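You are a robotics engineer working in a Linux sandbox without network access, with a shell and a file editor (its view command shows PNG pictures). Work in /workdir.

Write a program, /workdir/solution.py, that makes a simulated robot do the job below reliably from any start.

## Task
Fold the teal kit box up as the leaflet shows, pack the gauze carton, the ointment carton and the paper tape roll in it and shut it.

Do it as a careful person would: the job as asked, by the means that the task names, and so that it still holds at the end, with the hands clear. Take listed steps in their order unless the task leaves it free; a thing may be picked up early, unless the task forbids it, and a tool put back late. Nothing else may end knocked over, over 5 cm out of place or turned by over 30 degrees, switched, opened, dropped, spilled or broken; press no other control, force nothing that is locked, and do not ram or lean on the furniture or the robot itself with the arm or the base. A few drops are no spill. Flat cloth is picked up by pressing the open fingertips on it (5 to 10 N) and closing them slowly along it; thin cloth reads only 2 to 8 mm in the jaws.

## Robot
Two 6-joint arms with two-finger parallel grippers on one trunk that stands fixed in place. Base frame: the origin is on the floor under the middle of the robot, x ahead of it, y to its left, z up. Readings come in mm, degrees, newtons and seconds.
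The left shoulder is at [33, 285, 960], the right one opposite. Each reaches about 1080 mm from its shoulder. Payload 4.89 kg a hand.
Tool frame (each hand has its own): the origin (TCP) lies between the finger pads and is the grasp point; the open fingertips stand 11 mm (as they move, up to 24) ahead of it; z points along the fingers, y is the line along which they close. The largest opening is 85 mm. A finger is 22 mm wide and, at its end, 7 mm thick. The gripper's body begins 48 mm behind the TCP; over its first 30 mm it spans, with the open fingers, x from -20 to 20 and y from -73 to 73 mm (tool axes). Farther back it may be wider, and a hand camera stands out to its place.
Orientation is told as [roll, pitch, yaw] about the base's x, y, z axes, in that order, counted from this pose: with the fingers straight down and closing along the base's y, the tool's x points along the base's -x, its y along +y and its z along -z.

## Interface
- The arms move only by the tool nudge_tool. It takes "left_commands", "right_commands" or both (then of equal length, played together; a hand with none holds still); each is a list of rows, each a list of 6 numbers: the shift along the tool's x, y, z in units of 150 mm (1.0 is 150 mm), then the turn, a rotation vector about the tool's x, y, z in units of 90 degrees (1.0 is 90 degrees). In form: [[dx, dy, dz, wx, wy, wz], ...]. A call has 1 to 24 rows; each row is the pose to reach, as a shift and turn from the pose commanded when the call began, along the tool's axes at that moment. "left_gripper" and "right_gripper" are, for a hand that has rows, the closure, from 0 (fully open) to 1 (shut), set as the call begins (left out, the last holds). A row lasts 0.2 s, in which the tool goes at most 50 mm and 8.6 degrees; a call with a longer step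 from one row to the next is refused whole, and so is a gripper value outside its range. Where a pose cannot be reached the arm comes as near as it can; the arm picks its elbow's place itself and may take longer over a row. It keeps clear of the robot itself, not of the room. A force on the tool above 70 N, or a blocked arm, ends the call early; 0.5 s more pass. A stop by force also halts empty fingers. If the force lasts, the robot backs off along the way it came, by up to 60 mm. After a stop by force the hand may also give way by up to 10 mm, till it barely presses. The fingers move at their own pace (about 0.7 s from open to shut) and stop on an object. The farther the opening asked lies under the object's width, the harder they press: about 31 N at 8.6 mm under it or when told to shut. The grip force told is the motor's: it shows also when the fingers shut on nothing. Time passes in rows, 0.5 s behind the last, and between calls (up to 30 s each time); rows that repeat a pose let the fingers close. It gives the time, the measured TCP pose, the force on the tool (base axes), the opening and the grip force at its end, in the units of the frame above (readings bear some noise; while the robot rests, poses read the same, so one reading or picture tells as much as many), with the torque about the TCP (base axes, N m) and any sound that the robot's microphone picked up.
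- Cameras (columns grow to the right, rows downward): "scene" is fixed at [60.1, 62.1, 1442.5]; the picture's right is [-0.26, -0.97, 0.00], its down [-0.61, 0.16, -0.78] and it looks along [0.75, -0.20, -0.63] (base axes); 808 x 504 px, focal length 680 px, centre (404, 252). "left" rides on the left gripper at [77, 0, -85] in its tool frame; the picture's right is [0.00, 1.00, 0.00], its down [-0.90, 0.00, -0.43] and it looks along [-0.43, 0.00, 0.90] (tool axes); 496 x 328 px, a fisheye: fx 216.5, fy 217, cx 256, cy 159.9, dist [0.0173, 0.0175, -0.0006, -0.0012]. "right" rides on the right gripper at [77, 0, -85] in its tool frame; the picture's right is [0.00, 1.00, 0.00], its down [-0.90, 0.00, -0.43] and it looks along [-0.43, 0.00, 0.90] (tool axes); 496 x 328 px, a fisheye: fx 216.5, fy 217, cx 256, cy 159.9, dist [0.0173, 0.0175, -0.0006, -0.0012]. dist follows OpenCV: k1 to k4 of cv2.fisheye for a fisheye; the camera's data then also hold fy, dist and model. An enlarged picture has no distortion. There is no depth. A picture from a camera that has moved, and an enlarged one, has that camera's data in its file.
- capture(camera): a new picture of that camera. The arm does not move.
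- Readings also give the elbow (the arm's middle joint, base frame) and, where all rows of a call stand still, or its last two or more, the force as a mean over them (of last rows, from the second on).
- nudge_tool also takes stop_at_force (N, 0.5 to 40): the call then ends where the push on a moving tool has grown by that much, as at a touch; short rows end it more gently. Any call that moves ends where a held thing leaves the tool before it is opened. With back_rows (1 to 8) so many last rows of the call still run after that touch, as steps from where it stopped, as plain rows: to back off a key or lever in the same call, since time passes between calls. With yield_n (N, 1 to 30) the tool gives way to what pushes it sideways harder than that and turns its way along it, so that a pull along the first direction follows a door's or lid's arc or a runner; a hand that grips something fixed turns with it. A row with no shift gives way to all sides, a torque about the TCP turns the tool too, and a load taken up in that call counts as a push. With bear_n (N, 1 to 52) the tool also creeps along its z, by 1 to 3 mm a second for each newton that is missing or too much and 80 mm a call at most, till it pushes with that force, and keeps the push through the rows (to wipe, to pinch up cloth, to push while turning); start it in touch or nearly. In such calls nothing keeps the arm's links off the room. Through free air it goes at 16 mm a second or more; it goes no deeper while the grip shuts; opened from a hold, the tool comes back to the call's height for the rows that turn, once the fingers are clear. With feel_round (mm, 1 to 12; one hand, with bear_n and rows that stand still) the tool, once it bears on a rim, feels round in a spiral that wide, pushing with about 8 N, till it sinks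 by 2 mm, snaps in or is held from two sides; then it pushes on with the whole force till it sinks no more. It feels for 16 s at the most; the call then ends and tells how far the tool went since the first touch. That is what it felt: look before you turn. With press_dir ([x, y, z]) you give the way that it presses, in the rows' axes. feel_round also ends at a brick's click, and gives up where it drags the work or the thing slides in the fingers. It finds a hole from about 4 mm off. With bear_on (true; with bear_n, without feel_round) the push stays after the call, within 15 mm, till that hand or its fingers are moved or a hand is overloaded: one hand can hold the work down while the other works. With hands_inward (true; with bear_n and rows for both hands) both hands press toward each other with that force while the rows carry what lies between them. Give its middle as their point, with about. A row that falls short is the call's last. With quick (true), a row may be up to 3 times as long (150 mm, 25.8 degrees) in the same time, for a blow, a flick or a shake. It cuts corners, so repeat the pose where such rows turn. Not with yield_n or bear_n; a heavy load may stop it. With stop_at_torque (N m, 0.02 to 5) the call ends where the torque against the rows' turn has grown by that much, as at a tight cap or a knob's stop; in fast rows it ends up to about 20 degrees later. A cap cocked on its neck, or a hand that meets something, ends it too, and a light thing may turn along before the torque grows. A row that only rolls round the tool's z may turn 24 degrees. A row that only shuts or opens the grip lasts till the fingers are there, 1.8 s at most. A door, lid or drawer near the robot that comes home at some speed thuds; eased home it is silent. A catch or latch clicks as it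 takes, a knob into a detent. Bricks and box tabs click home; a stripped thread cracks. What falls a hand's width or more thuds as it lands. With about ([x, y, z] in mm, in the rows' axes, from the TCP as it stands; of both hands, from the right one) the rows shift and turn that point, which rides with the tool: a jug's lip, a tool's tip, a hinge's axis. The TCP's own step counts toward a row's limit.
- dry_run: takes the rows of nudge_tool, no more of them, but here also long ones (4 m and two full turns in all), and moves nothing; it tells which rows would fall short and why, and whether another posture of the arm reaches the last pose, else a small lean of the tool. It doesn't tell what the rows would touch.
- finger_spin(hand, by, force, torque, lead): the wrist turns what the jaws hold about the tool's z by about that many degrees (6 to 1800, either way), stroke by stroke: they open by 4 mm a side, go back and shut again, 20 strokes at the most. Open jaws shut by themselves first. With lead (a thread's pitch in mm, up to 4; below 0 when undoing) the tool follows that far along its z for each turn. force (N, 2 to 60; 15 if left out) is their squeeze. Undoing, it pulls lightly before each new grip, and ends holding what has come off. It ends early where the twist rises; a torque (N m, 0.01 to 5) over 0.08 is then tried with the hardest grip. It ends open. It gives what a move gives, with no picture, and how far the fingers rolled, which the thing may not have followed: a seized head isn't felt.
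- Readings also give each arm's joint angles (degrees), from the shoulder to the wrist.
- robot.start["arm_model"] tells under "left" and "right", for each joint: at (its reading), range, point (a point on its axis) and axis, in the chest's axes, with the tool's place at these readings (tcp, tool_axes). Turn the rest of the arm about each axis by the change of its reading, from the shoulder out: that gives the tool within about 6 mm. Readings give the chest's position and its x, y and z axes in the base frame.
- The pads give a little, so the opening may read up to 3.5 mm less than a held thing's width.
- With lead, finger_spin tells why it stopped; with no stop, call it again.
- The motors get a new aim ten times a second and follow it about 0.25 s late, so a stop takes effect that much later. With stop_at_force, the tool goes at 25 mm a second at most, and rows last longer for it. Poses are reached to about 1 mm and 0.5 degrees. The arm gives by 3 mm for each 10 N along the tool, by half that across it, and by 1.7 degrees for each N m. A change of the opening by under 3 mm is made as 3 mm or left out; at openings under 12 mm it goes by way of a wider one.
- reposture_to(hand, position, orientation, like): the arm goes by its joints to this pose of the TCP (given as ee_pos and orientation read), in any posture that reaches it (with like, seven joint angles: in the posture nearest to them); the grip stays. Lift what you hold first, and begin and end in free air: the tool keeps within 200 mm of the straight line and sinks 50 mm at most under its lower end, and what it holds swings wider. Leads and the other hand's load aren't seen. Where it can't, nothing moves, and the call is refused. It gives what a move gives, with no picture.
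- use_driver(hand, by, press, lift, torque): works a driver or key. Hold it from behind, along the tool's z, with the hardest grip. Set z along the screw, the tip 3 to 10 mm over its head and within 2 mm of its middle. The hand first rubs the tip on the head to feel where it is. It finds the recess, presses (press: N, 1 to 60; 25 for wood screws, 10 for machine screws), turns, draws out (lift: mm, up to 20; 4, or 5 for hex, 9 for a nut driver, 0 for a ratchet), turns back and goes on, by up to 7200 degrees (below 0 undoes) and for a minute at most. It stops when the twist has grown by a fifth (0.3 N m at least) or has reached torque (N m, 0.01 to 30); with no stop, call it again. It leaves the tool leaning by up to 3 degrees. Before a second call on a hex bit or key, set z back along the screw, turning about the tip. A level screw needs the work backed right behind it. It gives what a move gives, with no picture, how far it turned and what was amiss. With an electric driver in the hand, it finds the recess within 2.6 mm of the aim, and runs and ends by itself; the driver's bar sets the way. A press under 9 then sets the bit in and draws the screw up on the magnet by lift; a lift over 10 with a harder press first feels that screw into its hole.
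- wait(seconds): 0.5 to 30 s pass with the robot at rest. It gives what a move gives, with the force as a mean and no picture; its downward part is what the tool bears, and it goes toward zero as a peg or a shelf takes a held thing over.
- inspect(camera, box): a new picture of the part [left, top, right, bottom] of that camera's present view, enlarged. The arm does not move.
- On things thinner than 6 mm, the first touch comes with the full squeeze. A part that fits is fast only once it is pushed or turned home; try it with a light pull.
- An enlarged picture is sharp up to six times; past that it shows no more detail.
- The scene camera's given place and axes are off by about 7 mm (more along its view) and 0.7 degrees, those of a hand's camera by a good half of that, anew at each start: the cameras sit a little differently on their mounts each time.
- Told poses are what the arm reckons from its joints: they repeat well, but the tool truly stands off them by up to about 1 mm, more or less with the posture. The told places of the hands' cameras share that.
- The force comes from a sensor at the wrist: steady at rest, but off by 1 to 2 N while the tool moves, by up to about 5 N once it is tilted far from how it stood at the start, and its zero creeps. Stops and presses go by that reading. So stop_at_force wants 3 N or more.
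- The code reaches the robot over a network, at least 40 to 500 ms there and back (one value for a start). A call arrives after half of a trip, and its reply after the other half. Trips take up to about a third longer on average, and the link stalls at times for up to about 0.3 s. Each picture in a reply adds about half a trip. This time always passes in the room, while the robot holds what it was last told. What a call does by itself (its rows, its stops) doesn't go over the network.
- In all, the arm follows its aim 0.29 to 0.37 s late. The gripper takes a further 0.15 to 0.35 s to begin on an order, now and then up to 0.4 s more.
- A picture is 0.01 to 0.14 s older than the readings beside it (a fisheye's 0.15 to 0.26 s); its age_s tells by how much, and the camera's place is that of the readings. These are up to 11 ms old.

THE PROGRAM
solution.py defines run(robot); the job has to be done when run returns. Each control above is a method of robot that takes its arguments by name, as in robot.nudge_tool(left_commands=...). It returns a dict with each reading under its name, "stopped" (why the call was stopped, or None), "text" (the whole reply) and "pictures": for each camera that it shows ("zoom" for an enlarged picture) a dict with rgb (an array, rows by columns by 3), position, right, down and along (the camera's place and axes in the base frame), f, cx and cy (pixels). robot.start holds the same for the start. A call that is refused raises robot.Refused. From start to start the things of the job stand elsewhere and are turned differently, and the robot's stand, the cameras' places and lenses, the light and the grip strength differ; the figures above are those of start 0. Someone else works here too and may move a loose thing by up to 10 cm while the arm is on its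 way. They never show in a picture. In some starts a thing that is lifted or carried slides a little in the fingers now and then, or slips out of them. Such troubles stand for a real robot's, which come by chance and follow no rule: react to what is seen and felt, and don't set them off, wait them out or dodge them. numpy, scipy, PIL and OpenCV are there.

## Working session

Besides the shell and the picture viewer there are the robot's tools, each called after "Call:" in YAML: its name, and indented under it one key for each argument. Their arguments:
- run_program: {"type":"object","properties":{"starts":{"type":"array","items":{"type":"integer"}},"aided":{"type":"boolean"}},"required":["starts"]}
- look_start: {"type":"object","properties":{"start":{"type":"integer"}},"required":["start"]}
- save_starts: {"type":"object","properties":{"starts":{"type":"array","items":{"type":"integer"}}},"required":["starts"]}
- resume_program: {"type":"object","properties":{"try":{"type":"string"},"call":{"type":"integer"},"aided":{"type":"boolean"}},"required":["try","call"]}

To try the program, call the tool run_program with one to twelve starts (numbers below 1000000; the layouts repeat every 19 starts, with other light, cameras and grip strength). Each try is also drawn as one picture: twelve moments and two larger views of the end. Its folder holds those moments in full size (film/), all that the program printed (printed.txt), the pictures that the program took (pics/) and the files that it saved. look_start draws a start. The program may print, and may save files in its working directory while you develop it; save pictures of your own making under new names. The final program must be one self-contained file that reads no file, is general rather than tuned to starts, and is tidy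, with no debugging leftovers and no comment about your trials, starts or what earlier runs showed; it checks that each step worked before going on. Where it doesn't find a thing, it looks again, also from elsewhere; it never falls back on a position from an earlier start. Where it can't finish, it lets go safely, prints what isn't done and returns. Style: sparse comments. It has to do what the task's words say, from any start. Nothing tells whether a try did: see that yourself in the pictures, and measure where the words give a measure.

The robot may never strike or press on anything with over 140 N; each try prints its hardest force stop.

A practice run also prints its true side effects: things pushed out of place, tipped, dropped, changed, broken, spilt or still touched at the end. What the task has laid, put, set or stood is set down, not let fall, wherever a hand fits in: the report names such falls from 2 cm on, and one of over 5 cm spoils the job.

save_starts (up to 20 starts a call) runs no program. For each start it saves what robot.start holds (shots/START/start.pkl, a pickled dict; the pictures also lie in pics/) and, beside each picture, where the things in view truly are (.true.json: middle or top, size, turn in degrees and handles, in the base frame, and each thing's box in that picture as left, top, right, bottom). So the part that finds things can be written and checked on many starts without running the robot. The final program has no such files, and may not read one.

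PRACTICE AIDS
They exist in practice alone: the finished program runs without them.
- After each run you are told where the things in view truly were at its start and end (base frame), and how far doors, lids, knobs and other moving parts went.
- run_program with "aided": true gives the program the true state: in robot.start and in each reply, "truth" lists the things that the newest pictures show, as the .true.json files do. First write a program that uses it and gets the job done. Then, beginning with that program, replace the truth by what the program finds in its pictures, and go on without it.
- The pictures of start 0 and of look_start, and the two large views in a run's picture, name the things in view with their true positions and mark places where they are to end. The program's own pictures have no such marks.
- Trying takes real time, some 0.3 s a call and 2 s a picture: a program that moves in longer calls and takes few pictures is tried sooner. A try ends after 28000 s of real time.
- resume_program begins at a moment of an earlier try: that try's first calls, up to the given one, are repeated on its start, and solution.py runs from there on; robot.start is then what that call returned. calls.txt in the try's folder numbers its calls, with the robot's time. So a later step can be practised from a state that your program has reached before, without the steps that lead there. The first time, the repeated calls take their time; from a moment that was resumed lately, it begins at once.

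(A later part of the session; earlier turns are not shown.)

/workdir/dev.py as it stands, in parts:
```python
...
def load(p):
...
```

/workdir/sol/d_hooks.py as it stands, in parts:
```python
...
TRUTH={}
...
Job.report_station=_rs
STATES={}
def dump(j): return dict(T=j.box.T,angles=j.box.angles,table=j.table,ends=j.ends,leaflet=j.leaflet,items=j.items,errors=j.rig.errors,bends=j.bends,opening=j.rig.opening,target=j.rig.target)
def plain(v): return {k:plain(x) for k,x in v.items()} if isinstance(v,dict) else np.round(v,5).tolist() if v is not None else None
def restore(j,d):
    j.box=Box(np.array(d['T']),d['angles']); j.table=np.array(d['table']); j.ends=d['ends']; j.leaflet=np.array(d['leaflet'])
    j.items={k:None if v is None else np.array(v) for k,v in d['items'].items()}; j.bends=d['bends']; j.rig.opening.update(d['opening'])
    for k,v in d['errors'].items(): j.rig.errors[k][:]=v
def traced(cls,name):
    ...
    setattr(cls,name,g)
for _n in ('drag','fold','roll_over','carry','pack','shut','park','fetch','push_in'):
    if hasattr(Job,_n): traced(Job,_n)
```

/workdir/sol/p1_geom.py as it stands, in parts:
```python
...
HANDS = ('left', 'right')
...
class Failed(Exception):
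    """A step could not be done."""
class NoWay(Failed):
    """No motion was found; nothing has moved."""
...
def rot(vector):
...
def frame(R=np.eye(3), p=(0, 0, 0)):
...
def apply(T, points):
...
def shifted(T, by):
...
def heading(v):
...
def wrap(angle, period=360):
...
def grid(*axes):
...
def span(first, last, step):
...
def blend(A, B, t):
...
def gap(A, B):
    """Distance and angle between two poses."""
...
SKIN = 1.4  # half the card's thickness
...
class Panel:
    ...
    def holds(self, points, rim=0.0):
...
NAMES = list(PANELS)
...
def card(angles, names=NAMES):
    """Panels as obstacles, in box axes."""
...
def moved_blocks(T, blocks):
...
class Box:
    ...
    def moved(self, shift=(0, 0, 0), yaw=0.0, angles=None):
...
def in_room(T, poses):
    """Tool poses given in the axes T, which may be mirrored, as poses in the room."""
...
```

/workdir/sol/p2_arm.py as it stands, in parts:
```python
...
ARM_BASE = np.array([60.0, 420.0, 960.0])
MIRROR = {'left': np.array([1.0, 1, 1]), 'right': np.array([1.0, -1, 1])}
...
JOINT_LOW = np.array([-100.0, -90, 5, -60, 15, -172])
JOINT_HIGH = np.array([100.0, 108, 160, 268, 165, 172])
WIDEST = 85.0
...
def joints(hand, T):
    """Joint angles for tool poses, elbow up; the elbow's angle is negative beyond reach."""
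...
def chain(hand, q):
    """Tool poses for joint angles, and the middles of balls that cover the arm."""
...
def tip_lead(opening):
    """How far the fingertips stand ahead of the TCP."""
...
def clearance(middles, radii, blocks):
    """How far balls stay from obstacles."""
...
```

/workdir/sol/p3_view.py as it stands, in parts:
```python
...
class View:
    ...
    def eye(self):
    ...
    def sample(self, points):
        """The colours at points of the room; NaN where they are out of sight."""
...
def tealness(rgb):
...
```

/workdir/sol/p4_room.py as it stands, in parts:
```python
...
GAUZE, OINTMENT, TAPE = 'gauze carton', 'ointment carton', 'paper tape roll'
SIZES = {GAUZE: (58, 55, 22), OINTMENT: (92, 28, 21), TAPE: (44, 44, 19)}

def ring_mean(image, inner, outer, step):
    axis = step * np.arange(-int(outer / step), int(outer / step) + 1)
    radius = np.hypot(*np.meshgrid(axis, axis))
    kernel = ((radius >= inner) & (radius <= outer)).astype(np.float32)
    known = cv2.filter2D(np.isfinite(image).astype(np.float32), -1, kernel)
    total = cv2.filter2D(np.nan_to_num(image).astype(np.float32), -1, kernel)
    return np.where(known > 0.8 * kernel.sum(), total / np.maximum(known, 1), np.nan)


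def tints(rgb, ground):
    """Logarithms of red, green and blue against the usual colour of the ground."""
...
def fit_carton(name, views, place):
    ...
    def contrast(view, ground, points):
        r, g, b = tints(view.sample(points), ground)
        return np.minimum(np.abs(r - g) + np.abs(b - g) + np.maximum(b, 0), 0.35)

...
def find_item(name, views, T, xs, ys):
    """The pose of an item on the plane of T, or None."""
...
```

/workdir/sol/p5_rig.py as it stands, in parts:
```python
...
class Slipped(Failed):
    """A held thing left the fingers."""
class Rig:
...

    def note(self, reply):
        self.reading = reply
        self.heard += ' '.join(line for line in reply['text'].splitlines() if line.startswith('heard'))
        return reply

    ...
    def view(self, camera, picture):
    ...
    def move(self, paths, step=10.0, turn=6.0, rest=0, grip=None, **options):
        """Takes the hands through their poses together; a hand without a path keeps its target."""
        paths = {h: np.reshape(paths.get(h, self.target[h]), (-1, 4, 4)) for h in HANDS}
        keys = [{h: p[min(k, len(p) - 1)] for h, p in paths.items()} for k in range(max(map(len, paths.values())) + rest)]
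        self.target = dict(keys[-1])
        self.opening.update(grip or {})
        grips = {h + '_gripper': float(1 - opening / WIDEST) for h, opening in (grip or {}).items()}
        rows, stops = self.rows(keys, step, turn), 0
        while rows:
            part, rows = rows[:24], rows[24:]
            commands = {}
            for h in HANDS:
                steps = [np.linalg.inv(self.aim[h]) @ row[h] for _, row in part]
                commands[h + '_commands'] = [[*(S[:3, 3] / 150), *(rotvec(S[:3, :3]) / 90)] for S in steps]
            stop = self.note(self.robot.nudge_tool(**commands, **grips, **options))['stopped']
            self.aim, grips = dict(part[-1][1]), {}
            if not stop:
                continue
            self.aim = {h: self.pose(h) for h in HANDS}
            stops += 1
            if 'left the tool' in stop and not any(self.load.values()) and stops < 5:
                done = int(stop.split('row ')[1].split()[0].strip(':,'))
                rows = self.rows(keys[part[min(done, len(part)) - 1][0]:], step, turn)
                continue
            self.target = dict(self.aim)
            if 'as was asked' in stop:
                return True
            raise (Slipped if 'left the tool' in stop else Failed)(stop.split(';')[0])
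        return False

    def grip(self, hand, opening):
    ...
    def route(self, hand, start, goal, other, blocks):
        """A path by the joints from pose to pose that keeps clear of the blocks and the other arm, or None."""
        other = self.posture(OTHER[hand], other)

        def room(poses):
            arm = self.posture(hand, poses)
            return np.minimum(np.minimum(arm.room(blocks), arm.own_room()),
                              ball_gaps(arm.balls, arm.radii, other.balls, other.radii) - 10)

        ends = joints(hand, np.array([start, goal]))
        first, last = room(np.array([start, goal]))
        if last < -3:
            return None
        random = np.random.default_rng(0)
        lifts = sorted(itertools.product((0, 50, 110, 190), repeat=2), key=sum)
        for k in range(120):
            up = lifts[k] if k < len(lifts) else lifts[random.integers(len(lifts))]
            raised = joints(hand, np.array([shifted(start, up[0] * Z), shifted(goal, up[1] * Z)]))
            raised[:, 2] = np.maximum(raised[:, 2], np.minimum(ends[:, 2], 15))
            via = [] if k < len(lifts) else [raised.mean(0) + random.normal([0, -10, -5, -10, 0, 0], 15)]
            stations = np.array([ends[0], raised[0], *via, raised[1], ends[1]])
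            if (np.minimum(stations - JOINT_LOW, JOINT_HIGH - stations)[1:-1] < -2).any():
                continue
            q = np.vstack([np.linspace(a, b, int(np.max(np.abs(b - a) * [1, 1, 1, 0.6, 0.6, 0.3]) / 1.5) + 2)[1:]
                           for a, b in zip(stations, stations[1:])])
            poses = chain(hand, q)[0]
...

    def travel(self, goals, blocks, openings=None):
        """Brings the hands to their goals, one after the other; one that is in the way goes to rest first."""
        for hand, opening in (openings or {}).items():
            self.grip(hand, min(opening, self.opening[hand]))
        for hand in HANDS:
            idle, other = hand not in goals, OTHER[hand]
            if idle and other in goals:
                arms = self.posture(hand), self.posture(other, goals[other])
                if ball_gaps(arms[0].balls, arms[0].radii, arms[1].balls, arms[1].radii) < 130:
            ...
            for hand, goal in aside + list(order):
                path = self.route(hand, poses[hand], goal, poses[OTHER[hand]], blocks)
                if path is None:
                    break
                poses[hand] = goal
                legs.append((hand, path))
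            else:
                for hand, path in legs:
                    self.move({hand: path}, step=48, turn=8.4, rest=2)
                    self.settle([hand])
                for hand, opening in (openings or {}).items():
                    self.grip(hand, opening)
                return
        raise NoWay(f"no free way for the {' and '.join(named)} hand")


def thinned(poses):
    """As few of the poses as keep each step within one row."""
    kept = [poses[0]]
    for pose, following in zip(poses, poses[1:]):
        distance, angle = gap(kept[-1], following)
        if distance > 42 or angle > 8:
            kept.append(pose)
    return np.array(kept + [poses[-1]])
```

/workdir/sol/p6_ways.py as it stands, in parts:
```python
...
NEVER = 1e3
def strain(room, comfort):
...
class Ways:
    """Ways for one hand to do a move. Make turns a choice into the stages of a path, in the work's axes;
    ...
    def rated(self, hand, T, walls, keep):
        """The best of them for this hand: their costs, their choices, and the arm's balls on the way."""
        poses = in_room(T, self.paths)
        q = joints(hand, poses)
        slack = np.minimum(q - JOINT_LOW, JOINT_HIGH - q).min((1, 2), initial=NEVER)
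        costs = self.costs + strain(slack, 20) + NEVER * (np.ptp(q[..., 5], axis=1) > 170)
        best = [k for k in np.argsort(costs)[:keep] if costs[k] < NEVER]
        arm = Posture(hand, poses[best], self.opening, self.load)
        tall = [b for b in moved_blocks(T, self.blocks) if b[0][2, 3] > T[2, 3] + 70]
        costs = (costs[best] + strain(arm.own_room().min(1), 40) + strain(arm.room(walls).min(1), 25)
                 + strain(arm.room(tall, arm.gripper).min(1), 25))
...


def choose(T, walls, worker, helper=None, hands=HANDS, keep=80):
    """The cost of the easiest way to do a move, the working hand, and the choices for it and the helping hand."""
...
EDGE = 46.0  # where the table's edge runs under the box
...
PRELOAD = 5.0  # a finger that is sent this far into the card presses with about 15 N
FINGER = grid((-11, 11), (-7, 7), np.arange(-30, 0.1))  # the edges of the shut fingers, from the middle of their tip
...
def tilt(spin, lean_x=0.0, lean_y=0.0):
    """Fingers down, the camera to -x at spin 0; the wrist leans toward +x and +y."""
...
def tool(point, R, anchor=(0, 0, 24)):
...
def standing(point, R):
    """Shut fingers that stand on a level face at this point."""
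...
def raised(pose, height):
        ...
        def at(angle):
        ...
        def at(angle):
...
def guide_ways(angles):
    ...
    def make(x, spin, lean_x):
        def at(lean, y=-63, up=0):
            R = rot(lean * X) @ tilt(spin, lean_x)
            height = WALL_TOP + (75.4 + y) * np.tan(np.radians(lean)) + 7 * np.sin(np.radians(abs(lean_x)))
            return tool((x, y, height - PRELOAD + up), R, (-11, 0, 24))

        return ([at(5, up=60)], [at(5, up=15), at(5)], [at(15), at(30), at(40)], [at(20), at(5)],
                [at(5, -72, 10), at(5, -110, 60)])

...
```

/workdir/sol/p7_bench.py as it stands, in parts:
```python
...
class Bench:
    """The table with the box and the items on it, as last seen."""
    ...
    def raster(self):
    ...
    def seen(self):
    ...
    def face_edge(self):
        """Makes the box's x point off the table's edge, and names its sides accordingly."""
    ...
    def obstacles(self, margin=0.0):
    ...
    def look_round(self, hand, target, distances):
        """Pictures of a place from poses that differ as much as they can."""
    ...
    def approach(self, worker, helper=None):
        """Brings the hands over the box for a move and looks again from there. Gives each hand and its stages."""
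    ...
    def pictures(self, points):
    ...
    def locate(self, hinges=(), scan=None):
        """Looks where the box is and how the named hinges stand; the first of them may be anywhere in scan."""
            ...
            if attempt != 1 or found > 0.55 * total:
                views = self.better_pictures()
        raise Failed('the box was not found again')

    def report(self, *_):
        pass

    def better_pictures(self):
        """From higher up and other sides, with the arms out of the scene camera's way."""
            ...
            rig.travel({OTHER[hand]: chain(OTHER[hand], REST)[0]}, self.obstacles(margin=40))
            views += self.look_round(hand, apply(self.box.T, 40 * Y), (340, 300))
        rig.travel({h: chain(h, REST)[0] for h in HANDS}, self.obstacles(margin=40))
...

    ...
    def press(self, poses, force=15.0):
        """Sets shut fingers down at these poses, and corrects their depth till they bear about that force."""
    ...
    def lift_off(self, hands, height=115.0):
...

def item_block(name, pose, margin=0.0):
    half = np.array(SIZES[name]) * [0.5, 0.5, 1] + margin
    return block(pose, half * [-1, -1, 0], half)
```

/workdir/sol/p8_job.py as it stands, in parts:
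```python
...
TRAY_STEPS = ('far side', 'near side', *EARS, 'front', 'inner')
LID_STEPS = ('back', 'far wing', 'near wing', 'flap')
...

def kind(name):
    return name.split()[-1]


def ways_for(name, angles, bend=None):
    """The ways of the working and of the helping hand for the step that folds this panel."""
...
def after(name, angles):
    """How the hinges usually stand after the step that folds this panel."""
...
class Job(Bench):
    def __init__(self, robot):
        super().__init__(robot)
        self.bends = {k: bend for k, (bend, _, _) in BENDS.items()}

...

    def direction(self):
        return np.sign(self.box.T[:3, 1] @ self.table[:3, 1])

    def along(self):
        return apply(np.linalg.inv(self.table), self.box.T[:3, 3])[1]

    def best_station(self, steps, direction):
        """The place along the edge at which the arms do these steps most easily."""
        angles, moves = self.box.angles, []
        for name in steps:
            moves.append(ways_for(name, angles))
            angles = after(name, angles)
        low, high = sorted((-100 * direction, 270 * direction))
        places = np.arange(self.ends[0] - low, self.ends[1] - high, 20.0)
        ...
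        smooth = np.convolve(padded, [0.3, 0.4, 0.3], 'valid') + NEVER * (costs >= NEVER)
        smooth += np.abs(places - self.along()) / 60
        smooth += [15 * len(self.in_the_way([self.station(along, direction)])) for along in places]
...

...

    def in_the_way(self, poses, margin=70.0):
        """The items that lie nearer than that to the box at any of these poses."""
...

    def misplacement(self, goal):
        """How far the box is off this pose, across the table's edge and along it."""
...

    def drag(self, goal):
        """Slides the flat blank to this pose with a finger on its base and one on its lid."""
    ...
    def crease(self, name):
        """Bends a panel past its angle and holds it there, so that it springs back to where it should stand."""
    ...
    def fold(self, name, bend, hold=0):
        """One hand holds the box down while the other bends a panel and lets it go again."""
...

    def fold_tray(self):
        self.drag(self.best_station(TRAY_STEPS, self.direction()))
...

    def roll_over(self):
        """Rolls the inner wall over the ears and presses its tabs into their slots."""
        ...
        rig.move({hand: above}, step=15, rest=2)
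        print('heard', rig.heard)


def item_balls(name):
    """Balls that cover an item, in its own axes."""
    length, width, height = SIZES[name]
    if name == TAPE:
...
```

Call:
run_program:
  starts: [0]
  aided: true

```text
start 0: the program ran to its end; ended at 608 s after 234 calls; force stops 0; side effects: none; picture: runs/032_start0/film.png
truly, at the start (base frame, mm): teal kit box middle [728.0, -20.0, 741.0], turned -131.0 degrees; gauze carton middle [924.0, -357.0, 751.0], turned -38.0 degrees; teal kit box inside top [730.0, -21.0, 743.0], turned -131.0 degrees; ointment carton middle [1105.0, -297.0, 750.0], turned 153.0 degrees; paper tape roll middle [734.0, 243.0, 749.0], turned -72.0 degrees; teal kit box inner wall middle [613.0, 79.0, 741.0], turned to 0.0 degrees (shut 90.0, open 0.0); teal kit box left front ear middle [728.0, 132.0, 741.0], turned to -0.0 degrees (shut 90.0, open 0.0); teal kit box wall top middle [633.0, 62.0, 741.0], turned to -0.0 degrees (shut 90.0, open 0.0); teal kit box front wall middle [654.0, 44.0, 741.0], turned to -0.0 degrees (shut 90.0, open 0.0); teal kit box right back ear middle [727.0, -172.0, 741.0], turned to 0.0 degrees (shut 90.0, open 0.0); teal kit box right lid wing middle [807.0, -227.0, 741.0], turned to 0.0 degrees (shut 90.0, open 0.0); teal kit box left side middle [804.0, 67.0, 741.0], turned to 0.0 degrees (shut 90.0, open 0.0); teal kit box right side middle [653.0, -108.0, 741.0], turned to 0.0 degrees (shut 90.0, open 0.0); teal kit box right front ear middle [577.0, -43.0, 741.0], turned to -0.0 degrees (shut 90.0, open 0.0); teal kit box back wall middle [803.0, -84.0, 741.0], turned to -0.0 degrees (shut 90.0, open 0.0); teal kit box lid middle [873.0, -145.0, 741.0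], turned to 0.0 degrees (shut 90.0, open 0.0)
truly, at the end (base frame, mm): teal kit box middle [633.0, -79.0, 742.0], turned -133.0 degrees; gauze carton middle [924.0, -357.0, 751.0], turned -38.0 degrees; teal kit box inside top [634.0, -80.0, 743.0], turned -133.0 degrees; ointment carton middle [1105.0, -297.0, 750.0], turned 153.0 degrees; paper tape roll middle [734.0, 243.0, 749.0], turned -72.0 degrees; teal kit box wall top middle [581.0, -31.0, 790.0], turned to 82.5 degrees (shut 90.0, open 0.0); teal kit box inner wall middle [584.0, -33.0, 767.0], turned to 96.6 degrees (shut 90.0, open 0.0); teal kit box front wall middle [579.0, -29.0, 766.0], turned to 89.5 degrees (shut 90.0, open 0.0); teal kit box left front ear middle [624.0, 15.0, 766.0], turned to 89.6 degrees (shut 90.0, open 0.0); teal kit box right front ear middle [539.0, -76.0, 765.0], turned to 89.6 degrees (shut 90.0, open 0.0); teal kit box left side middle [696.0, -12.0, 766.0], turned to 88.9 degrees (shut 90.0, open 0.0); teal kit box right side middle [571.0, -146.0, 766.0], turned to 90.6 degrees (shut 90.0, open 0.0); teal kit box right back ear middle [639.0, -172.0, 765.0], turned to 96.7 degrees (shut 90.0, open 0.0); teal kit box left back ear middle [729.0, -79.0, 766.0], turned to 91.5 degrees (shut 90.0, open 0.0); teal kit box back wall middle [705.0, -146.0, 742.0], turned to 0.0 degrees (shut 90.0, open 0.0); teal kit box lid middle [773.0, -209.0, 742.0], turned to -0.0 degrees (shut 90.0, open 0.0)
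truly, parts that move: teal kit box inner wall turns from 90 (shut) to 0 (open) degrees: 0 at the start, 0 to 108.8 on the way, 96.6 at the end; teal kit box left front ear turns from 90 (shut) to 0 (open) degrees: -0 at the start, -19.4 to 153 on the way, 89.6 at the end; teal kit box wall top turns from 90 (shut) to 0 (open) degrees: -0 at the start, -0 to 97.1 on the way, 82.5 at the end; teal kit box front wall turns from 90 (shut) to 0 (open) degrees: -0 at the start, -0 to 92.1 on the way, 89.5 at the end; teal kit box right back ear turns from 90 (shut) to 0 (open) degrees: 0 at the start, -46.9 to 162 on the way, 96.7 at the end; teal kit box right lid wing turns from 90 (shut) to 0 (open) degrees: 0 at the start, 0 to 0.1 on the way, 0 at the end; teal kit box left side turns from 90 (shut) to 0 (open) degrees: 0 at the start, 0 to 143 on the way, 88.9 at the end; teal kit box right side turns from 90 (shut) to 0 (open) degrees: 0 at the start, 0 to 151.2 on the way, 90.6 at the end
[ 650.1 -162.8  740.1] [np.float64(-436.71613917241723), np.float64(558.9526317907587)] {'g': array([0.9, 1.7]), 'o': array([0.1, 1.8]), 'p': array([-3.8,  0.4])}
far side: ok -137..143 best -77 cost 20
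#33 drag
 38 see -156,-45,4.2 err [-0.1 -0.5] 0.4 450/472 sd0.2
 46 see -63,-69,0.4 err [-0.8 -0.3] 0.5 435/446 sd0.2
 51 see -63,-69,0.4 err [-0.7 -0.4] 0.5 480/501 sd0.2
 58 see -47,-76,-0.2 err [-0.  -0.9] -0.0 465/489 sd0.2
#58 fold far side 154
 64 see -48,-75,-0.2 err [ 0.1 -0.8] -0.0 485/549 sd0.2
  STOP 73 stopped in row 4 (right hand): the held thing left the tool;
 77 see -43,-75,-0.1 err [ 0.4 -0.8] 0.1 529/559 sd1.3 fs=85(85) ffe=-9(-8) fbe=-7(-8)
#77 fold near side 160
 85 see -43,-75,-0.1 err [-0.4 -0.4] 0.0 382/419 sd0.2
 99 see -44,-76,-0.1 err [-0.3  0.1] 0.1 377/407 sd1.5 ns=89(90) nfe=-27(-24) nbe=-24(-24)
#99 fold far front ear 154
 108 see -44,-75,0.0 err [ 0.2 -0.8] 0.2 509/544 sd0.2
 122 see -44,-74,1.1 err [-0.4 -0.3] 0.3 410/486 sd0.8 ffe=91(90)
#122 fold near front ear 162
 128 see -45,-75,1.0 err [-0.6  0.8] 0.1 319/401 sd0.2
 142 see -45,-74,0.7 err [-0.4  0.4] -0.2 349/527 sd0.9 nfe=97(96)
#142 fold far back ear 161
 150 see -45,-72,0.7 err [ 0.8 -0.6] -0.1 289/455 sd0.2
 165 see -45,-72,0.8 err [ 1.4 -1. ] -0.1 285/489 sd1.1 fbe=96(92)
#165 fold near back ear 162
 171 see -45,-74,0.7 err [-0.1  0.4] -0.1 310/504 sd0.2
 186 see -44,-73,1.1 err [-0.9 -0.7] 0.3 386/529 sd0.8 nbe=97(97)
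#186 fold front 90
 192 see -44,-73,1.1 err [-0.9 -0.7] 0.3 356/450 sd0.3
 203 see -45,-71,2.3 err [-1.4 -1.5] 0.4 341/446 sd0.4 front=44(45)
#203 roll_over
 212 see -47,-70,1.8 err [ 0.3 -0.7] -0.0 304/486 sd0.2
 230 see -47,-71,1.9 err [0.  0.1] 0.0 520/589 sd0.2
   232 heard: click, click
heard heard: click, click
# 234 end {'front': 90, 'top': 82, 'inner': 97, 'back': 0, 'lid': 0, 'flap': 0, 'ns': 91, 'nfe': 90, 'nbe': 97, 'nw': 0, 'fs': 89, 'ffe': 90, 'fbe': 92, 'fw': 0}
```

```bash
cd /workdir && cat >> sol/p6_ways.py <<'E'


def carry_ways(angles, motions):
    """The gripper takes the tray by its front wall and slides it by these motions. Stages: above, down, along."""
    def make(spin, lean):
        pose = standing((0, -70.5, 15), tilt(spin, lean))
        return [raised(pose, 115)], [pose], [motion @ pose for motion in motions]

    return Ways(make, [(spin, lean, abs(lean) / 6) for spin in (0, 180) for lean in (-30, -15, 0, 15, 30)], opening=35)


def push_ways(distance):
    """A finger pushes the shut box onto the table. Stages: above, down, along."""
    def make(spin, lean):
        R = tilt(spin, lean)
        pose = shifted(standing((93, 0, 14), R), -(FINGER @ R[0]).min() * X)
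        outside = shifted(pose, 15 * X)
        return [raised(outside, 115)], [outside], [shifted(pose, -distance * X)]

    return Ways(make, [(spin, lean, abs(lean - 10) / 10) for spin in (0, 90, 180, 270) for lean in (5, 15, 30)])


class Grasp:
    """How an item is held: across its width or its length, the fingers leaning about the line they close along."""

    def __init__(self, name, turn, lean):
        length, width, self.height = SIZES[name]
        self.name, self.turn, self.lean = name, turn, lean
        self.width = length if turn else width
        lead = tip_lead(self.width)
        sin, cos = np.sin(np.radians(abs(lean))), np.cos(np.radians(lean))
        self.tool = tool((0, 0, 3 + 7 * cos + 11 * sin), tilt(0, lean), (0, 0, lead - 7))
        balls = item_balls(name)
        self.load = np.c_[apply(np.linalg.inv(frame(rot(turn * Z)) @ self.tool), balls[:, :3]), balls[:, 3]]

    def ways(self, places, blocks, opening, load=()):
        """To the item at one of the places (x, y, z, yaw, cost), in the item's own axes. Stages: above, down."""
        def make(x, y, z, yaw):
            pose = frame(rot((yaw + self.turn) * Z), (x, y, z)) @ self.tool
            return [shifted(pose, (80 - z) * Z)], [shifted(pose, 40 * Z), shifted(pose, 20 * Z), pose]

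        return Ways(make, places, blocks, opening=opening, load=load)

    def taking(self, blocks):
        """The jaws turn a carton that lies askew between them."""
        askew = {GAUZE: (0, -12, 12), OINTMENT: (0, -15, 15, -30, 30, -42, 42), TAPE: range(0, 180, 20)}[self.name]
        places = [(0, 0, 0, yaw + half, 0 if self.name == TAPE else abs(yaw) / 3) for yaw in askew for half in (0, 180)]
        return self.ways(places, blocks, WIDEST if self.name != TAPE else 75.0)

    def putting(self, places, blocks):
        return self.ways(places, blocks, self.width + 8, self.load)


def grasps(name):
    return [Grasp(name, turn, lean) for lean in (0, -15, 15, -30, 30, -42, 42, -52, 52)
            for turn in ((0, 90) if name == GAUZE else (0,))]
E
python - <<'E'
s=open('/workdir/sol/p8_job.py').read()
a=s.index('\n\ndef item_balls'); balls=s[a:]; s=s[:a]
a=s.index('    def fold_tray'); b=s.index('    def roll_over')
s=s[:a]+s[b:]
s=s.replace("        print('heard', rig.heard)\n","")
s=s.replace('''    def best_station(self, steps, direction):
        """The place along the edge at which the arms do these steps most easily."""
        angles, moves = self.box.angles, []
        for name in steps:
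            moves.append(ways_for(name, angles))
            angles = after(name, angles)
''','''    def best_station(self, steps, direction, coming_from):
        """The place along the edge at which the arms do these steps most easily."""
        angles, moves = Box(np.eye(4)).angles, []
        for name in TRAY_STEPS + LID_STEPS + ('lid',):
            if name in steps:
                moves.append(ways_for(name, angles))
            angles = after(name, angles)
''')
s=s.replace("smooth += np.abs(places - self.along()) / 60","smooth += np.abs(places - self.along(coming_from)) / 60")
s=s.replace('''    def along(self):
        return apply(np.linalg.inv(self.table), self.box.T[:3, 3])[1]
''','''    def along(self, T):
        return apply(np.linalg.inv(self.table), T[:3, 3])[1]
''')
s=s.replace('''    def direction(self):
        return np.sign(self.box.T[:3, 1] @ self.table[:3, 1])
''','''    def direction(self, T):
        return np.sign(T[:3, 1] @ self.table[:3, 1])
''')
a=s.index('    def in_the_way'); b=s.index('    def misplacement')
s=s[:a]+'''    def way_between(self, start, goal):
        """The box's poses from one place to another; it turns round with its lid toward the leaflet."""
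        if self.direction(start) == self.direction(goal):
            return [start @ blend(np.eye(4), np.linalg.inv(start) @ goal, t) for t in np.linspace(0, 1, 8)[1:]]
        inverse, middle = np.linalg.inv(self.table), 113 * Y
        first, last = apply(inverse @ start, middle), apply(inverse @ goal, middle)
        deepest = apply(inverse, self.leaflet[:3, 3])[0] + 235
        return [self.table @ frame(rot(180 * t * self.direction(start) * Z) @ np.diag([1, self.direction(start), 1]),
                                   first + t * (last - first) + (deepest + EDGE) * np.sin(np.pi * t) * X) @ frame(p=-middle)
                for t in np.linspace(0, 1, 25)[1:]]

    def room_at(self, points, poses):
        """How far points of the table stay from the flat blank at these poses."""
        return clearance(np.asarray(points)[:, None], np.zeros(1), [b for T in poses for b in moved_blocks(T, card({}))])

    def in_the_way(self, poses, margin=30.0):
        return [name for name, pose in self.seen().items()
                if self.room_at(apply(pose, item_balls(name)[:, :3] * [1, 1, 0]), poses).min() < 10 + margin]

    def clear_way(self, poses):
        """Sets aside the items that the box would meet at these poses."""
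        for name in self.in_the_way(poses, margin=15):
            self.sight(name)
            if name in self.in_the_way(poses, margin=15):
                self.shift_item(name, self.table, self.free_places(name, poses + self.coming), [])

'''+s[b:]
s=s.replace('''        self.bends = {k''','''        self.coming = []
        self.bends = {k''')
s+='''
    def carry(self, goal):
        """Slides the tray by its front wall to this pose."""
        rig = self.rig
        for _ in range(4):
            across, along = self.misplacement(goal)
            if across < 4.5 and along < 14 and self.direction(goal) == self.direction(self.box.T):
                return
            poses = self.way_between(self.box.T, goal)
            self.clear_way(poses)
            motions = [np.linalg.inv(self.box.T) @ T for T in poses]
            hand, (_, down, way) = self.approach(carry_ways(self.box.angles, motions))
            rig.move({hand: down}, step=14, rest=2)
            rig.grip(hand, 4)
            rig.move({hand: way}, step=12, turn=4, rest=2)
            rig.grip(hand, 35)
            self.lift_off([hand])
            self.box = Box(self.box.T @ motions[-1], self.box.angles)
            self.face_edge()
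            self.locate()
        raise Failed('the tray could not be slid to its place')

    def free_places(self, name, poses):
        """Places on the table, in its axes, that are well clear of the box at these poses and of the other things."""
        spots = grid(np.arange(-470, -50, 30), np.arange(self.ends[0] + 70, self.ends[1] - 70, 30), [0])
        points = apply(self.table, spots)
        reach = np.min([np.linalg.norm((points - ARM_BASE * MIRROR[h])[:, :2], axis=1) for h in HANDS], 0)
        room = np.minimum(self.room_at(points, poses) - 30,
                          clearance(points[:, None] + 5 * Z, np.zeros(1), self.walls(but=name))) - SIZES[name][0] / 2
        costs = (strain(room - 10, 70) + np.maximum(reach - 780, 0) / 10
                 + np.linalg.norm(points - self.items[name][:3, 3], axis=1) / 100)
        return [(*spots[k], yaw, costs[k]) for k in np.argsort(costs)[:16] if costs[k] < NEVER for yaw in range(0, 360, 30)]

    def plan_shift(self, name, T, places, blocks):
        """The easiest way to take an item to one of the places: its grasp, the hand, and the two parts of the move."""
        pose, walls, best = self.items[name], self.walls(but=name), (NEVER, None)
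        near = moved_blocks(np.linalg.inv(pose) @ self.box.T, card(self.box.angles))
        tall = [b for b in near if b[0][2, 3] + np.abs(b[0][2, :3]) @ b[1] > 8]
        for grasp in grasps(name) if places else ():
            cost = abs(grasp.lean) / 8
            if cost >= best[0]:
                continue
            take, put = grasp.taking(tall), grasp.putting(places, blocks)
            for hand in HANDS:
                taken = choose(pose, walls, take, hands=[hand])
                placed = choose(T, walls[:4] if blocks else walls, put, hands=[hand]) if taken[1] else taken
                total = cost + taken[0] + placed[0]
                if total < best[0]:
                    best = total, (grasp, hand, (take, taken[2]), (put, placed[2]))
        if best[1] is None:
            raise NoWay(f'the arms cannot bring the {name} there')
        return best[1]

    def shift_item(self, name, T, places, blocks):
        """Picks an item up and sets it down at one of the places (x, y, z, yaw, cost) in the axes T."""
        rig = self.rig
        for _ in range(6):
            grasp, hand, (take, taking), (put, putting) = self.plan_shift(name, T, places, blocks)
            before = self.items[name]
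            rig.travel({hand: in_room(before, take.make(*taking)[0][0])}, self.obstacles(), {hand: take.opening})
            self.sight(name)
            distance, angle = gap(before, self.items[name])
            if distance > 12 or angle > 12:
                continue
            above, down = (in_room(self.items[name], stage) for stage in take.make(*taking))
            try:
                self.take(hand, grasp, above, down)
                self.items[name] = None
                self.put(hand, grasp, *(in_room(T, stage) for stage in put.make(*putting)))
                self.items[name] = in_room(T, frame(rot(putting[3] * Z), putting[:3]))
                return self.sight(name)
            except Slipped:
                self.items[name] = frame(before[:3, :3], [*rig.pose(hand)[:2, 3], before[2, 3]])
                rig.load[hand] = ()
                self.lift_off([hand])
                self.sight(name)
        raise Failed(f'the {name} could not be moved')

    def take(self, hand, grasp, above, down):
        rig = self.rig
        rig.move({hand: down[1]}, step=15, rest=1)
        if rig.move({hand: shifted(down[1], -20 * Z)}, step=5, stop_at_force=6):
            raise Slipped('the fingers met something on their way down')
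        for opening in (grasp.width + 6, grasp.width - 2.5, grasp.width - 6):
            rig.grip(hand, opening)
            if rig.holds(hand) and opening < grasp.width:
                break
        rig.load[hand] = grasp.load
        rig.move({hand: above}, step=10, rest=2)
        if not rig.holds(hand):
            raise Slipped('the fingers are empty')

    def put(self, hand, grasp, above, down):
        rig = self.rig
        rig.travel({hand: above[0]}, self.obstacles(), step=25)
        if not rig.holds(hand):
            raise Slipped('the fingers are empty')
        rig.move({hand: down[1]}, rest=2)
        rig.move({hand: shifted(down[2], -1.5 * Z)}, step=2.5, stop_at_force=4)
        rig.load[hand] = ()
        rig.grip(hand, grasp.width + 8)
        rig.move({hand: above}, step=12, rest=2)

    def packed(self, name):
        """Whether an item lies in the tray, clear of the places that the lid's wings and flap will take."""
        rim = apply(np.linalg.inv(self.box.T) @ self.items[name], item_balls(name)[:, :3])
        return (np.abs(rim[:, 0]).max() + 10 < 80) and rim[:, 1].min() - 10 > -58 and rim[:, 1].max() + 10 < 72

    def pack(self, name):
        for _ in range(4):
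            others = [item_block(n, np.linalg.inv(self.box.T) @ pose, 1) for n, pose in self.seen().items() if n != name]
            blocks = others + card(self.box.angles, [n for n in NAMES if n not in ('base', 'back', 'lid')])
            try:
                self.shift_item(name, self.box.T, TRAY_PLACES[name], blocks)
            except NoWay:
                lid = [(x, 190, 2 * SKIN, yaw, 0) for x in (-20, 0, 20) for yaw in range(0, 360, 30)]
                self.shift_item(name, self.box.T, lid, blocks)
            self.locate()
            if self.packed(name):
                return
        raise Failed(f'the {name} is not in the box')

    def shut(self):
        rig = self.rig
        ways = ways_for('lid', self.box.angles)
        pusher, (_, under, up, over, flap_in, home, out), guide, (_, hold, leaning, upright, off) = self.approach(*ways)
        depth = self.press({guide: hold[0]})[guide]
        leaning, upright = ([shifted(pose, -depth * Z) for pose in stage] for stage in (leaning, upright))
        rig.move({pusher: under[0]}, step=18, rest=1)
        rig.move({pusher: under[1]})
        rig.move({pusher: up}, step=12)
        rig.move({pusher: over, guide: leaning}, rest=1)
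        rig.move({pusher: flap_in, guide: upright}, step=4, turn=3, rest=1)
        rig.move({guide: off}, step=6)
        rig.move({pusher: home}, step=4, rest=2)
        rig.move({pusher: out}, step=6, rest=2)
        self.box = self.box.moved(angles={'back': 90, 'lid': 90, 'flap': 90, 'near wing': 92, 'far wing': 92})
        self.locate(['lid', 'back'], scan=range(30, 96, 5))

    def push_in(self):
        distance = 93 - EDGE + 25
        hand, (_, down, way) = self.approach(push_ways(distance))
        self.rig.move({hand: down}, step=15, rest=1)
        self.rig.move({hand: way}, step=6, rest=1)
        self.rig.move({hand: shifted(way[0], 15 * self.box.T[:3, 0])})
        self.lift_off([hand])
        self.box = self.box.moved(-distance * self.box.T[:3, 0])
        self.locate()

    def plan_stations(self):
        tray = self.best_station(TRAY_STEPS, self.direction(self.box.T), self.box.T)
        lid = self.best_station(LID_STEPS, 1, tray)
        self.stations = [tray, lid, self.best_station(['lid'], 1, lid)]
        stops = [self.box.T] + self.stations
        self.coming = [T for start, goal in zip(stops, stops[1:]) for T in self.way_between(start, goal)]

    def fold_tray(self):
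        self.clear_way(self.coming)
        self.drag(self.stations[0])
        for name in TRAY_STEPS[:6]:
            self.crease(name)
        self.fold('front', 90)
        self.roll_over()

    def fold_lid(self):
        self.carry(self.stations[1])
        self.fold('back', 90)
        for name in LID_STEPS[1:]:
            self.crease(name)

    def fill(self):
        self.carry(self.stations[2])
        for name in SIZES:
            self.pack(name)
'''
s=s.replace('''

def kind(name)''','''TRAY_PLACES = {
    GAUZE: [(x, y, 2 * SKIN, yaw, 0) for x in (-38, -30) for y in (-20, -10) for yaw in range(0, 360, 90)],
    OINTMENT: [(x, y, 2 * SKIN, yaw, abs(x) / 20) for x in (-22, -8, 8, 22) for y in (44, 48) for yaw in (0, 180)],
    TAPE: [(x, y, 2 * SKIN, yaw, 0) for x in (32, 40, 48) for y in (-26, -18, -10) for yaw in range(0, 360, 30)],
}


def kind(name)''')
open('/workdir/sol/p8_job.py','w').write(s)

s=open('/workdir/sol/p7_bench.py').read()
a=s.index('\n\ndef item_block'); blk=s[a:]; s=s[:a]
s=s.replace('''    def report(self, *_):''','''    def sight(self, name):
        """Looks where an item is: near its last place first, then all over the table."""
        last = self.items[name]
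        for attempt in range(3):
            if attempt == 0 and last is not None:
                views = self.pictures(last[:3, 3] + grid(*[span(-130, 130, 65)] * 2, [0]))
                found = find_item(name, views, frame(p=last[:3, 3]), *[np.arange(-170, 170, 3.0)] * 2)
            else:
                views = self.better_pictures(apply(self.table, (-200, self.ends[attempt % 2] * 0.6, 0)))
                found = find_item(name, views, self.table, *self.raster())
            if found is not None:
                if last is not None:
                    period = {GAUZE: 90, OINTMENT: 180, TAPE: 1e-3}[name]
                    turn = wrap(heading(found[:3, 0]) - heading(last[:3, 0]), period)
                    found = frame(rot(turn * Z) @ last[:3, :3], found[:3, 3])
                self.items[name] = found
                self.report_item(name)
                return
        raise Failed(f'the {name} was not found')

    def report_item(self, *_):
        pass

    def report(self, *_):''')
s=s.replace("views = self.better_pictures()","views = self.better_pictures(apply(self.box.T, 40 * Y))")
s=s.replace("def better_pictures(self):","def better_pictures(self, target):").replace("self.look_round(hand, apply(self.box.T, 40 * Y), (340, 300))","self.look_round(hand, target, (340, 300))")
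open('/workdir/sol/p7_bench.py','w').write(s)

s=open('/workdir/sol/p4_room.py').read()
s=s.replace('''

def ring_mean''',blk.rstrip('\n')+'\n'+balls.rstrip('\n')+'''


def ring_mean''',1)
s=s.replace('''        r, g, b = tints(view.sample(points), ground)
        return np.minimum(np.abs(r - g) + np.abs(b - g) + np.maximum(b, 0), 0.35)''','''        rgb = view.sample(points)
        r, g, b = tints(rgb, ground)
        return np.minimum(np.abs(r - g) + np.abs(b - g) + np.maximum(b, 0), 0.35) * (tealness(rgb) < 0.12)''')
open('/workdir/sol/p4_room.py','w').write(s)

s=open('/workdir/sol/p5_rig.py').read()
s=s.replace('''    def note(self''','''    def holds(self, hand):
        return self.reading[hand + '_grip_force'] > 5

    def note(self''')
s=s.replace("not any(self.load.values())","not any(map(len, self.load.values()))")
s=s.replace("def travel(self, goals, blocks, openings=None):","def travel(self, goals, blocks, openings=None, step=48):").replace("self.move({hand: path}, step=48, turn=8.4, rest=2)","self.move({hand: path}, step=step, turn=8.4, rest=2)")
s=s.replace('''        """A path by the joints from pose to pose that keeps clear of the blocks and the other arm, or None."""''','''        """A path from pose to pose, straight or by the joints, that keeps clear of the blocks and the other arm."""''')
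a=s.index("        ends = joints(hand, np.array([start, goal]))"); b=s.index("    def travel")
s=s[:a]+'''        first, last = room(np.array([start, goal]))
        for poses in trial_paths(hand, start, goal) if last > -3 else ():
            away = np.linalg.norm(poses[:, None, :3, 3] - [start[:3, 3], goal[:3, 3]], axis=-1)
            if (room(poses) >= np.minimum(22, ([first - 4, last - 4] + 0.15 * away).min(1))).all():
                return thinned(poses)
        return None

'''+s[b:]
s=s.replace('''def thinned(''','''def trial_paths(hand, start, goal):
    """Paths within the joints' ranges, the plainest first."""
    ends = joints(hand, np.array([start, goal]))
    low, high = np.minimum(JOINT_LOW, ends.min(0)) - 2, np.maximum(JOINT_HIGH, ends.max(0)) + 2
    count = int(np.max(np.divide(gap(start, goal), (12, 3)))) + 2
    straight = np.array([blend(start, goal, t) for t in np.linspace(0, 1, count)])
    q = joints(hand, straight)
    if ((q > low) & (q < high)).all() and np.abs(np.diff(q, axis=0)).max() < 8:
        yield straight[1:]
    random = np.random.default_rng(0)
    lifts = sorted(itertools.product((0, 50, 110, 190), repeat=2), key=sum)
    for k in range(120):
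        up = lifts[k] if k < len(lifts) else lifts[random.integers(len(lifts))]
        lifted = joints(hand, np.array([shifted(start, up[0] * Z), shifted(goal, up[1] * Z)]))
        lifted[:, 2] = np.maximum(lifted[:, 2], np.minimum(ends[:, 2], 15))
        via = [] if k < len(lifts) else [lifted.mean(0) + random.normal([0, -10, -5, -10, 0, 0], 15)]
        stations = np.array([ends[0], lifted[0], *via, lifted[1], ends[1]])
        if ((stations > low) & (stations < high)).all():
            yield chain(hand, np.vstack([
                np.linspace(a, b, int(np.max(np.abs(b - a) * [1, 1, 1, 0.6, 0.6, 0.3]) / 1.5) + 2)[1:]
                for a, b in zip(stations, stations[1:])]))[0]


def thinned(''')
open('/workdir/sol/p5_rig.py','w').write(s)

s=open('/workdir/sol/p6_ways.py').read()
s=s.replace("NEVER * (np.ptp(q[..., 5], axis=1) > 170)","NEVER * (np.abs(np.diff(q[..., 5])) > 150).any(1)")
s=s.replace("height - PRELOAD + up), R, (-11, 0, 24))","height + up), R, (-11, 0, 24))")
s=s.replace("return ([at(5, up=60)], [at(5, up=15), at(5)], [at(15), at(30), at(40)], [at(20), at(5)],\n                [at(5, -72, 10), at(5, -110, 60)])","return ([at(5, up=60)], [at(5)], [at(15), at(30), at(40)], [at(20), at(5)], [at(5, -72, 6), at(5, -110, 60)])")
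open('/workdir/sol/p6_ways.py','w').write(s)

s=open('/workdir/sol/d_hooks.py').read()
s=s.replace("STATES={}",'''def _ri(self,name):
    P=self.items[name]; t=TRUTH.get(name); L=np.linalg.inv(self.box.T)@P
    print(f' {self.rig.robot.n} {name[:5]} box {L[0,3]:.0f},{L[1,3]:.0f},{wrap(heading(L[:3,0]),180):.0f}',f"err {P[:2,3]-t['centre'][:2]} {wrap(heading(P[:3,0])-t['yaw'],90):.0f}" if t else '')
Bench.report_item=_ri
_pics=Bench.pictures
def _pictures(self,points):
    V=_pics(self,points)
    if DUMP: pickle.dump(([dict(v.__dict__,rgb=v.rgb.round().astype(np.uint8),pixels=None) for v in V],self.box.T,self.box.angles,dict(TRUTH)),open(f'v{self.rig.robot.n:03d}.pkl','wb'))
    return V
Bench.pictures=_pictures; DUMP=True
STATES={}''')
s=s.replace("bends=j.bends,","bends=j.bends,stations=getattr(j,'stations',None),coming=j.coming,").replace("    for k,v in d['errors']","    if d.get('stations'): j.stations=[np.array(T) for T in d['stations']]; j.coming=[np.array(T) for T in d['coming']]\n    for k,v in d['errors']")
s=s.replace("'park','fetch'","'shift_item'")
open('/workdir/sol/d_hooks.py','w').write(s)
E
python mk.py "j.plan_stations();;j.fold_lid();;j.fill();;j.shut();;j.push_in()" 032 234 && tail -3 runs/032_start0/calls.txt | cut -c1-100
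```

```text
232 603.9 s nudge_tool
233 605.5 s nudge_tool
234 607.5 s nudge_tool
```

Call:
resume_program:
  try: "032_start0"
  call: 234
  aided: true

```text
start 0: the program ran to its end; ended at 674 s after 29 calls; force stops 1, the hardest at 70 N; side effects: w kit is still touched; w kit back is still touched; w kit right dust is still touched; picture: runs/033_start0/film.png
truly, at the start (base frame, mm): teal kit box middle [728.0, -20.0, 741.0], turned -131.0 degrees; gauze carton middle [924.0, -357.0, 751.0], turned -38.0 degrees; teal kit box inside top [730.0, -21.0, 743.0], turned -131.0 degrees; ointment carton middle [1105.0, -297.0, 750.0], turned 153.0 degrees; paper tape roll middle [734.0, 243.0, 749.0], turned -72.0 degrees; teal kit box inner wall middle [613.0, 79.0, 741.0], turned to 0.0 degrees (shut 90.0, open 0.0); teal kit box left front ear middle [728.0, 132.0, 741.0], turned to -0.0 degrees (shut 90.0, open 0.0); teal kit box wall top middle [633.0, 62.0, 741.0], turned to -0.0 degrees (shut 90.0, open 0.0); teal kit box front wall middle [654.0, 44.0, 741.0], turned to -0.0 degrees (shut 90.0, open 0.0); teal kit box right back ear middle [727.0, -172.0, 741.0], turned to 0.0 degrees (shut 90.0, open 0.0); teal kit box right lid wing middle [807.0, -227.0, 741.0], turned to 0.0 degrees (shut 90.0, open 0.0); teal kit box left side middle [804.0, 67.0, 741.0], turned to 0.0 degrees (shut 90.0, open 0.0); teal kit box right side middle [653.0, -108.0, 741.0], turned to 0.0 degrees (shut 90.0, open 0.0); teal kit box right front ear middle [577.0, -43.0, 741.0], turned to -0.0 degrees (shut 90.0, open 0.0); teal kit box back wall middle [803.0, -84.0, 741.0], turned to -0.0 degrees (shut 90.0, open 0.0); teal kit box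 lid middle [873.0, -145.0, 741.0], turned to 0.0 degrees (shut 90.0, open 0.0)
truly, at the end (base frame, mm): teal kit box middle [612.0, -58.0, 742.0], turned -136.0 degrees; gauze carton middle [924.0, -357.0, 751.0], turned -38.0 degrees; teal kit box inside top [613.0, -59.0, 743.0], turned -136.0 degrees; ointment carton middle [1105.0, -297.0, 750.0], turned 153.0 degrees; teal kit box right back ear middle [613.0, -151.0, 766.0], turned to 96.6 degrees (shut 90.0, open 0.0); teal kit box back wall middle [669.0, -117.0, 765.0], turned to 69.7 degrees (shut 90.0, open 0.0); teal kit box right lid wing middle [619.0, -217.0, 854.0], turned to -8.8 degrees (shut 90.0, open 0.0); teal kit box inner wall middle [565.0, -10.0, 767.0], turned to 96.4 degrees (shut 90.0, open 0.0); teal kit box right side middle [546.0, -122.0, 766.0], turned to 90.6 degrees (shut 90.0, open 0.0); teal kit box wall top middle [562.0, -7.0, 790.0], turned to 82.7 degrees (shut 90.0, open 0.0); teal kit box front wall middle [560.0, -5.0, 766.0], turned to 89.4 degrees (shut 90.0, open 0.0); teal kit box left back ear middle [707.0, -63.0, 767.0], turned to 91.4 degrees (shut 90.0, open 0.0); teal kit box left side middle [678.0, 6.0, 766.0], turned to 88.9 degrees (shut 90.0, open 0.0); teal kit box lid middle [692.0, -141.0, 852.0], turned to -1.2 degrees (shut 90.0, open 0.0); teal kit box left lid wing middle [769.0, -69.0, 855.0], turned to 0.1 degrees (shut 90.0, open 0.0); teal kit box lid flap middle [714.0, -164.0, 935.0], turned to 0.0 degrees (shut 90.0, open 0.0)
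truly, parts that move: teal kit box inner wall turns from 90 (shut) to 0 (open) degrees: 0 at the start, 0 to 108.8 on the way, 96.4 at the end; teal kit box left front ear turns from 90 (shut) to 0 (open) degrees: -0 at the start, -19.4 to 153 on the way, 89.6 at the end; teal kit box wall top turns from 90 (shut) to 0 (open) degrees: -0 at the start, -0 to 97.1 on the way, 82.7 at the end; teal kit box front wall turns from 90 (shut) to 0 (open) degrees: -0 at the start, -0 to 92.1 on the way, 89.4 at the end; teal kit box right back ear turns from 90 (shut) to 0 (open) degrees: 0 at the start, -46.9 to 162 on the way, 96.6 at the end; teal kit box right lid wing turns from 90 (shut) to 0 (open) degrees: 0 at the start, -8.8 to 0.1 on the way, -8.8 at the end; teal kit box left side turns from 90 (shut) to 0 (open) degrees: 0 at the start, 0 to 143 on the way, 88.9 at the end; teal kit box right side turns from 90 (shut) to 0 (open) degrees: 0 at the start, 0 to 151.2 on the way, 90.6 at the end
far side: ok -137..143 best -57 cost 20
back: ok -337..-37 best -97 cost 17
lid: ok -337..163 best -97 cost 4
#237 carry
 242 see -47,-72,1.9 err [-0.1  0.3] 0.0 537/604 sd0.2
 250 see -46,-97,-0.2 err [ 0.1 -0.1] -0.0 543/604 sd0.2
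#250 fold back 90
 256 see -46,-95,-0.0 err [ 0.8 -1.1] 0.1 500/618 sd0.2
  STOP 262 stopped in row 19 (left hand): the force on the tool passed 
d
    self.fold('back', 90)
    ~~~~~~~~~^^^^^^^^^^^^
  File "solution.py", line 1950, in g
    return f(self,*a,**k)
  File "solution.py", line 1683, in fold
    rig.move({worker: up}, step=6, rest=1)
    ~~~~~~~~^^^^^^^^^^^^^^^^^^^^^^^^^^^^^^
  File "solution.py", line 815, in move
    raise (Slipped if 'left the tool' in stop else Failed)(stop.split(';')[0])
<run_path>.Failed: stopped in row 19 (left hand): the force on the tool passed its limit at 70 N (the readings are from after the stop)

# 262 end {'front': 89, 'top': 83, 'inner': 96, 'back': 72, 'lid': -1, 'flap': 0, 'ns': 91, 'nfe': 90, 'nbe': 97, 'nw': -9, 'fs': 89, 'ffe': 90, 'fbe': 91, 'fw': 0}
```

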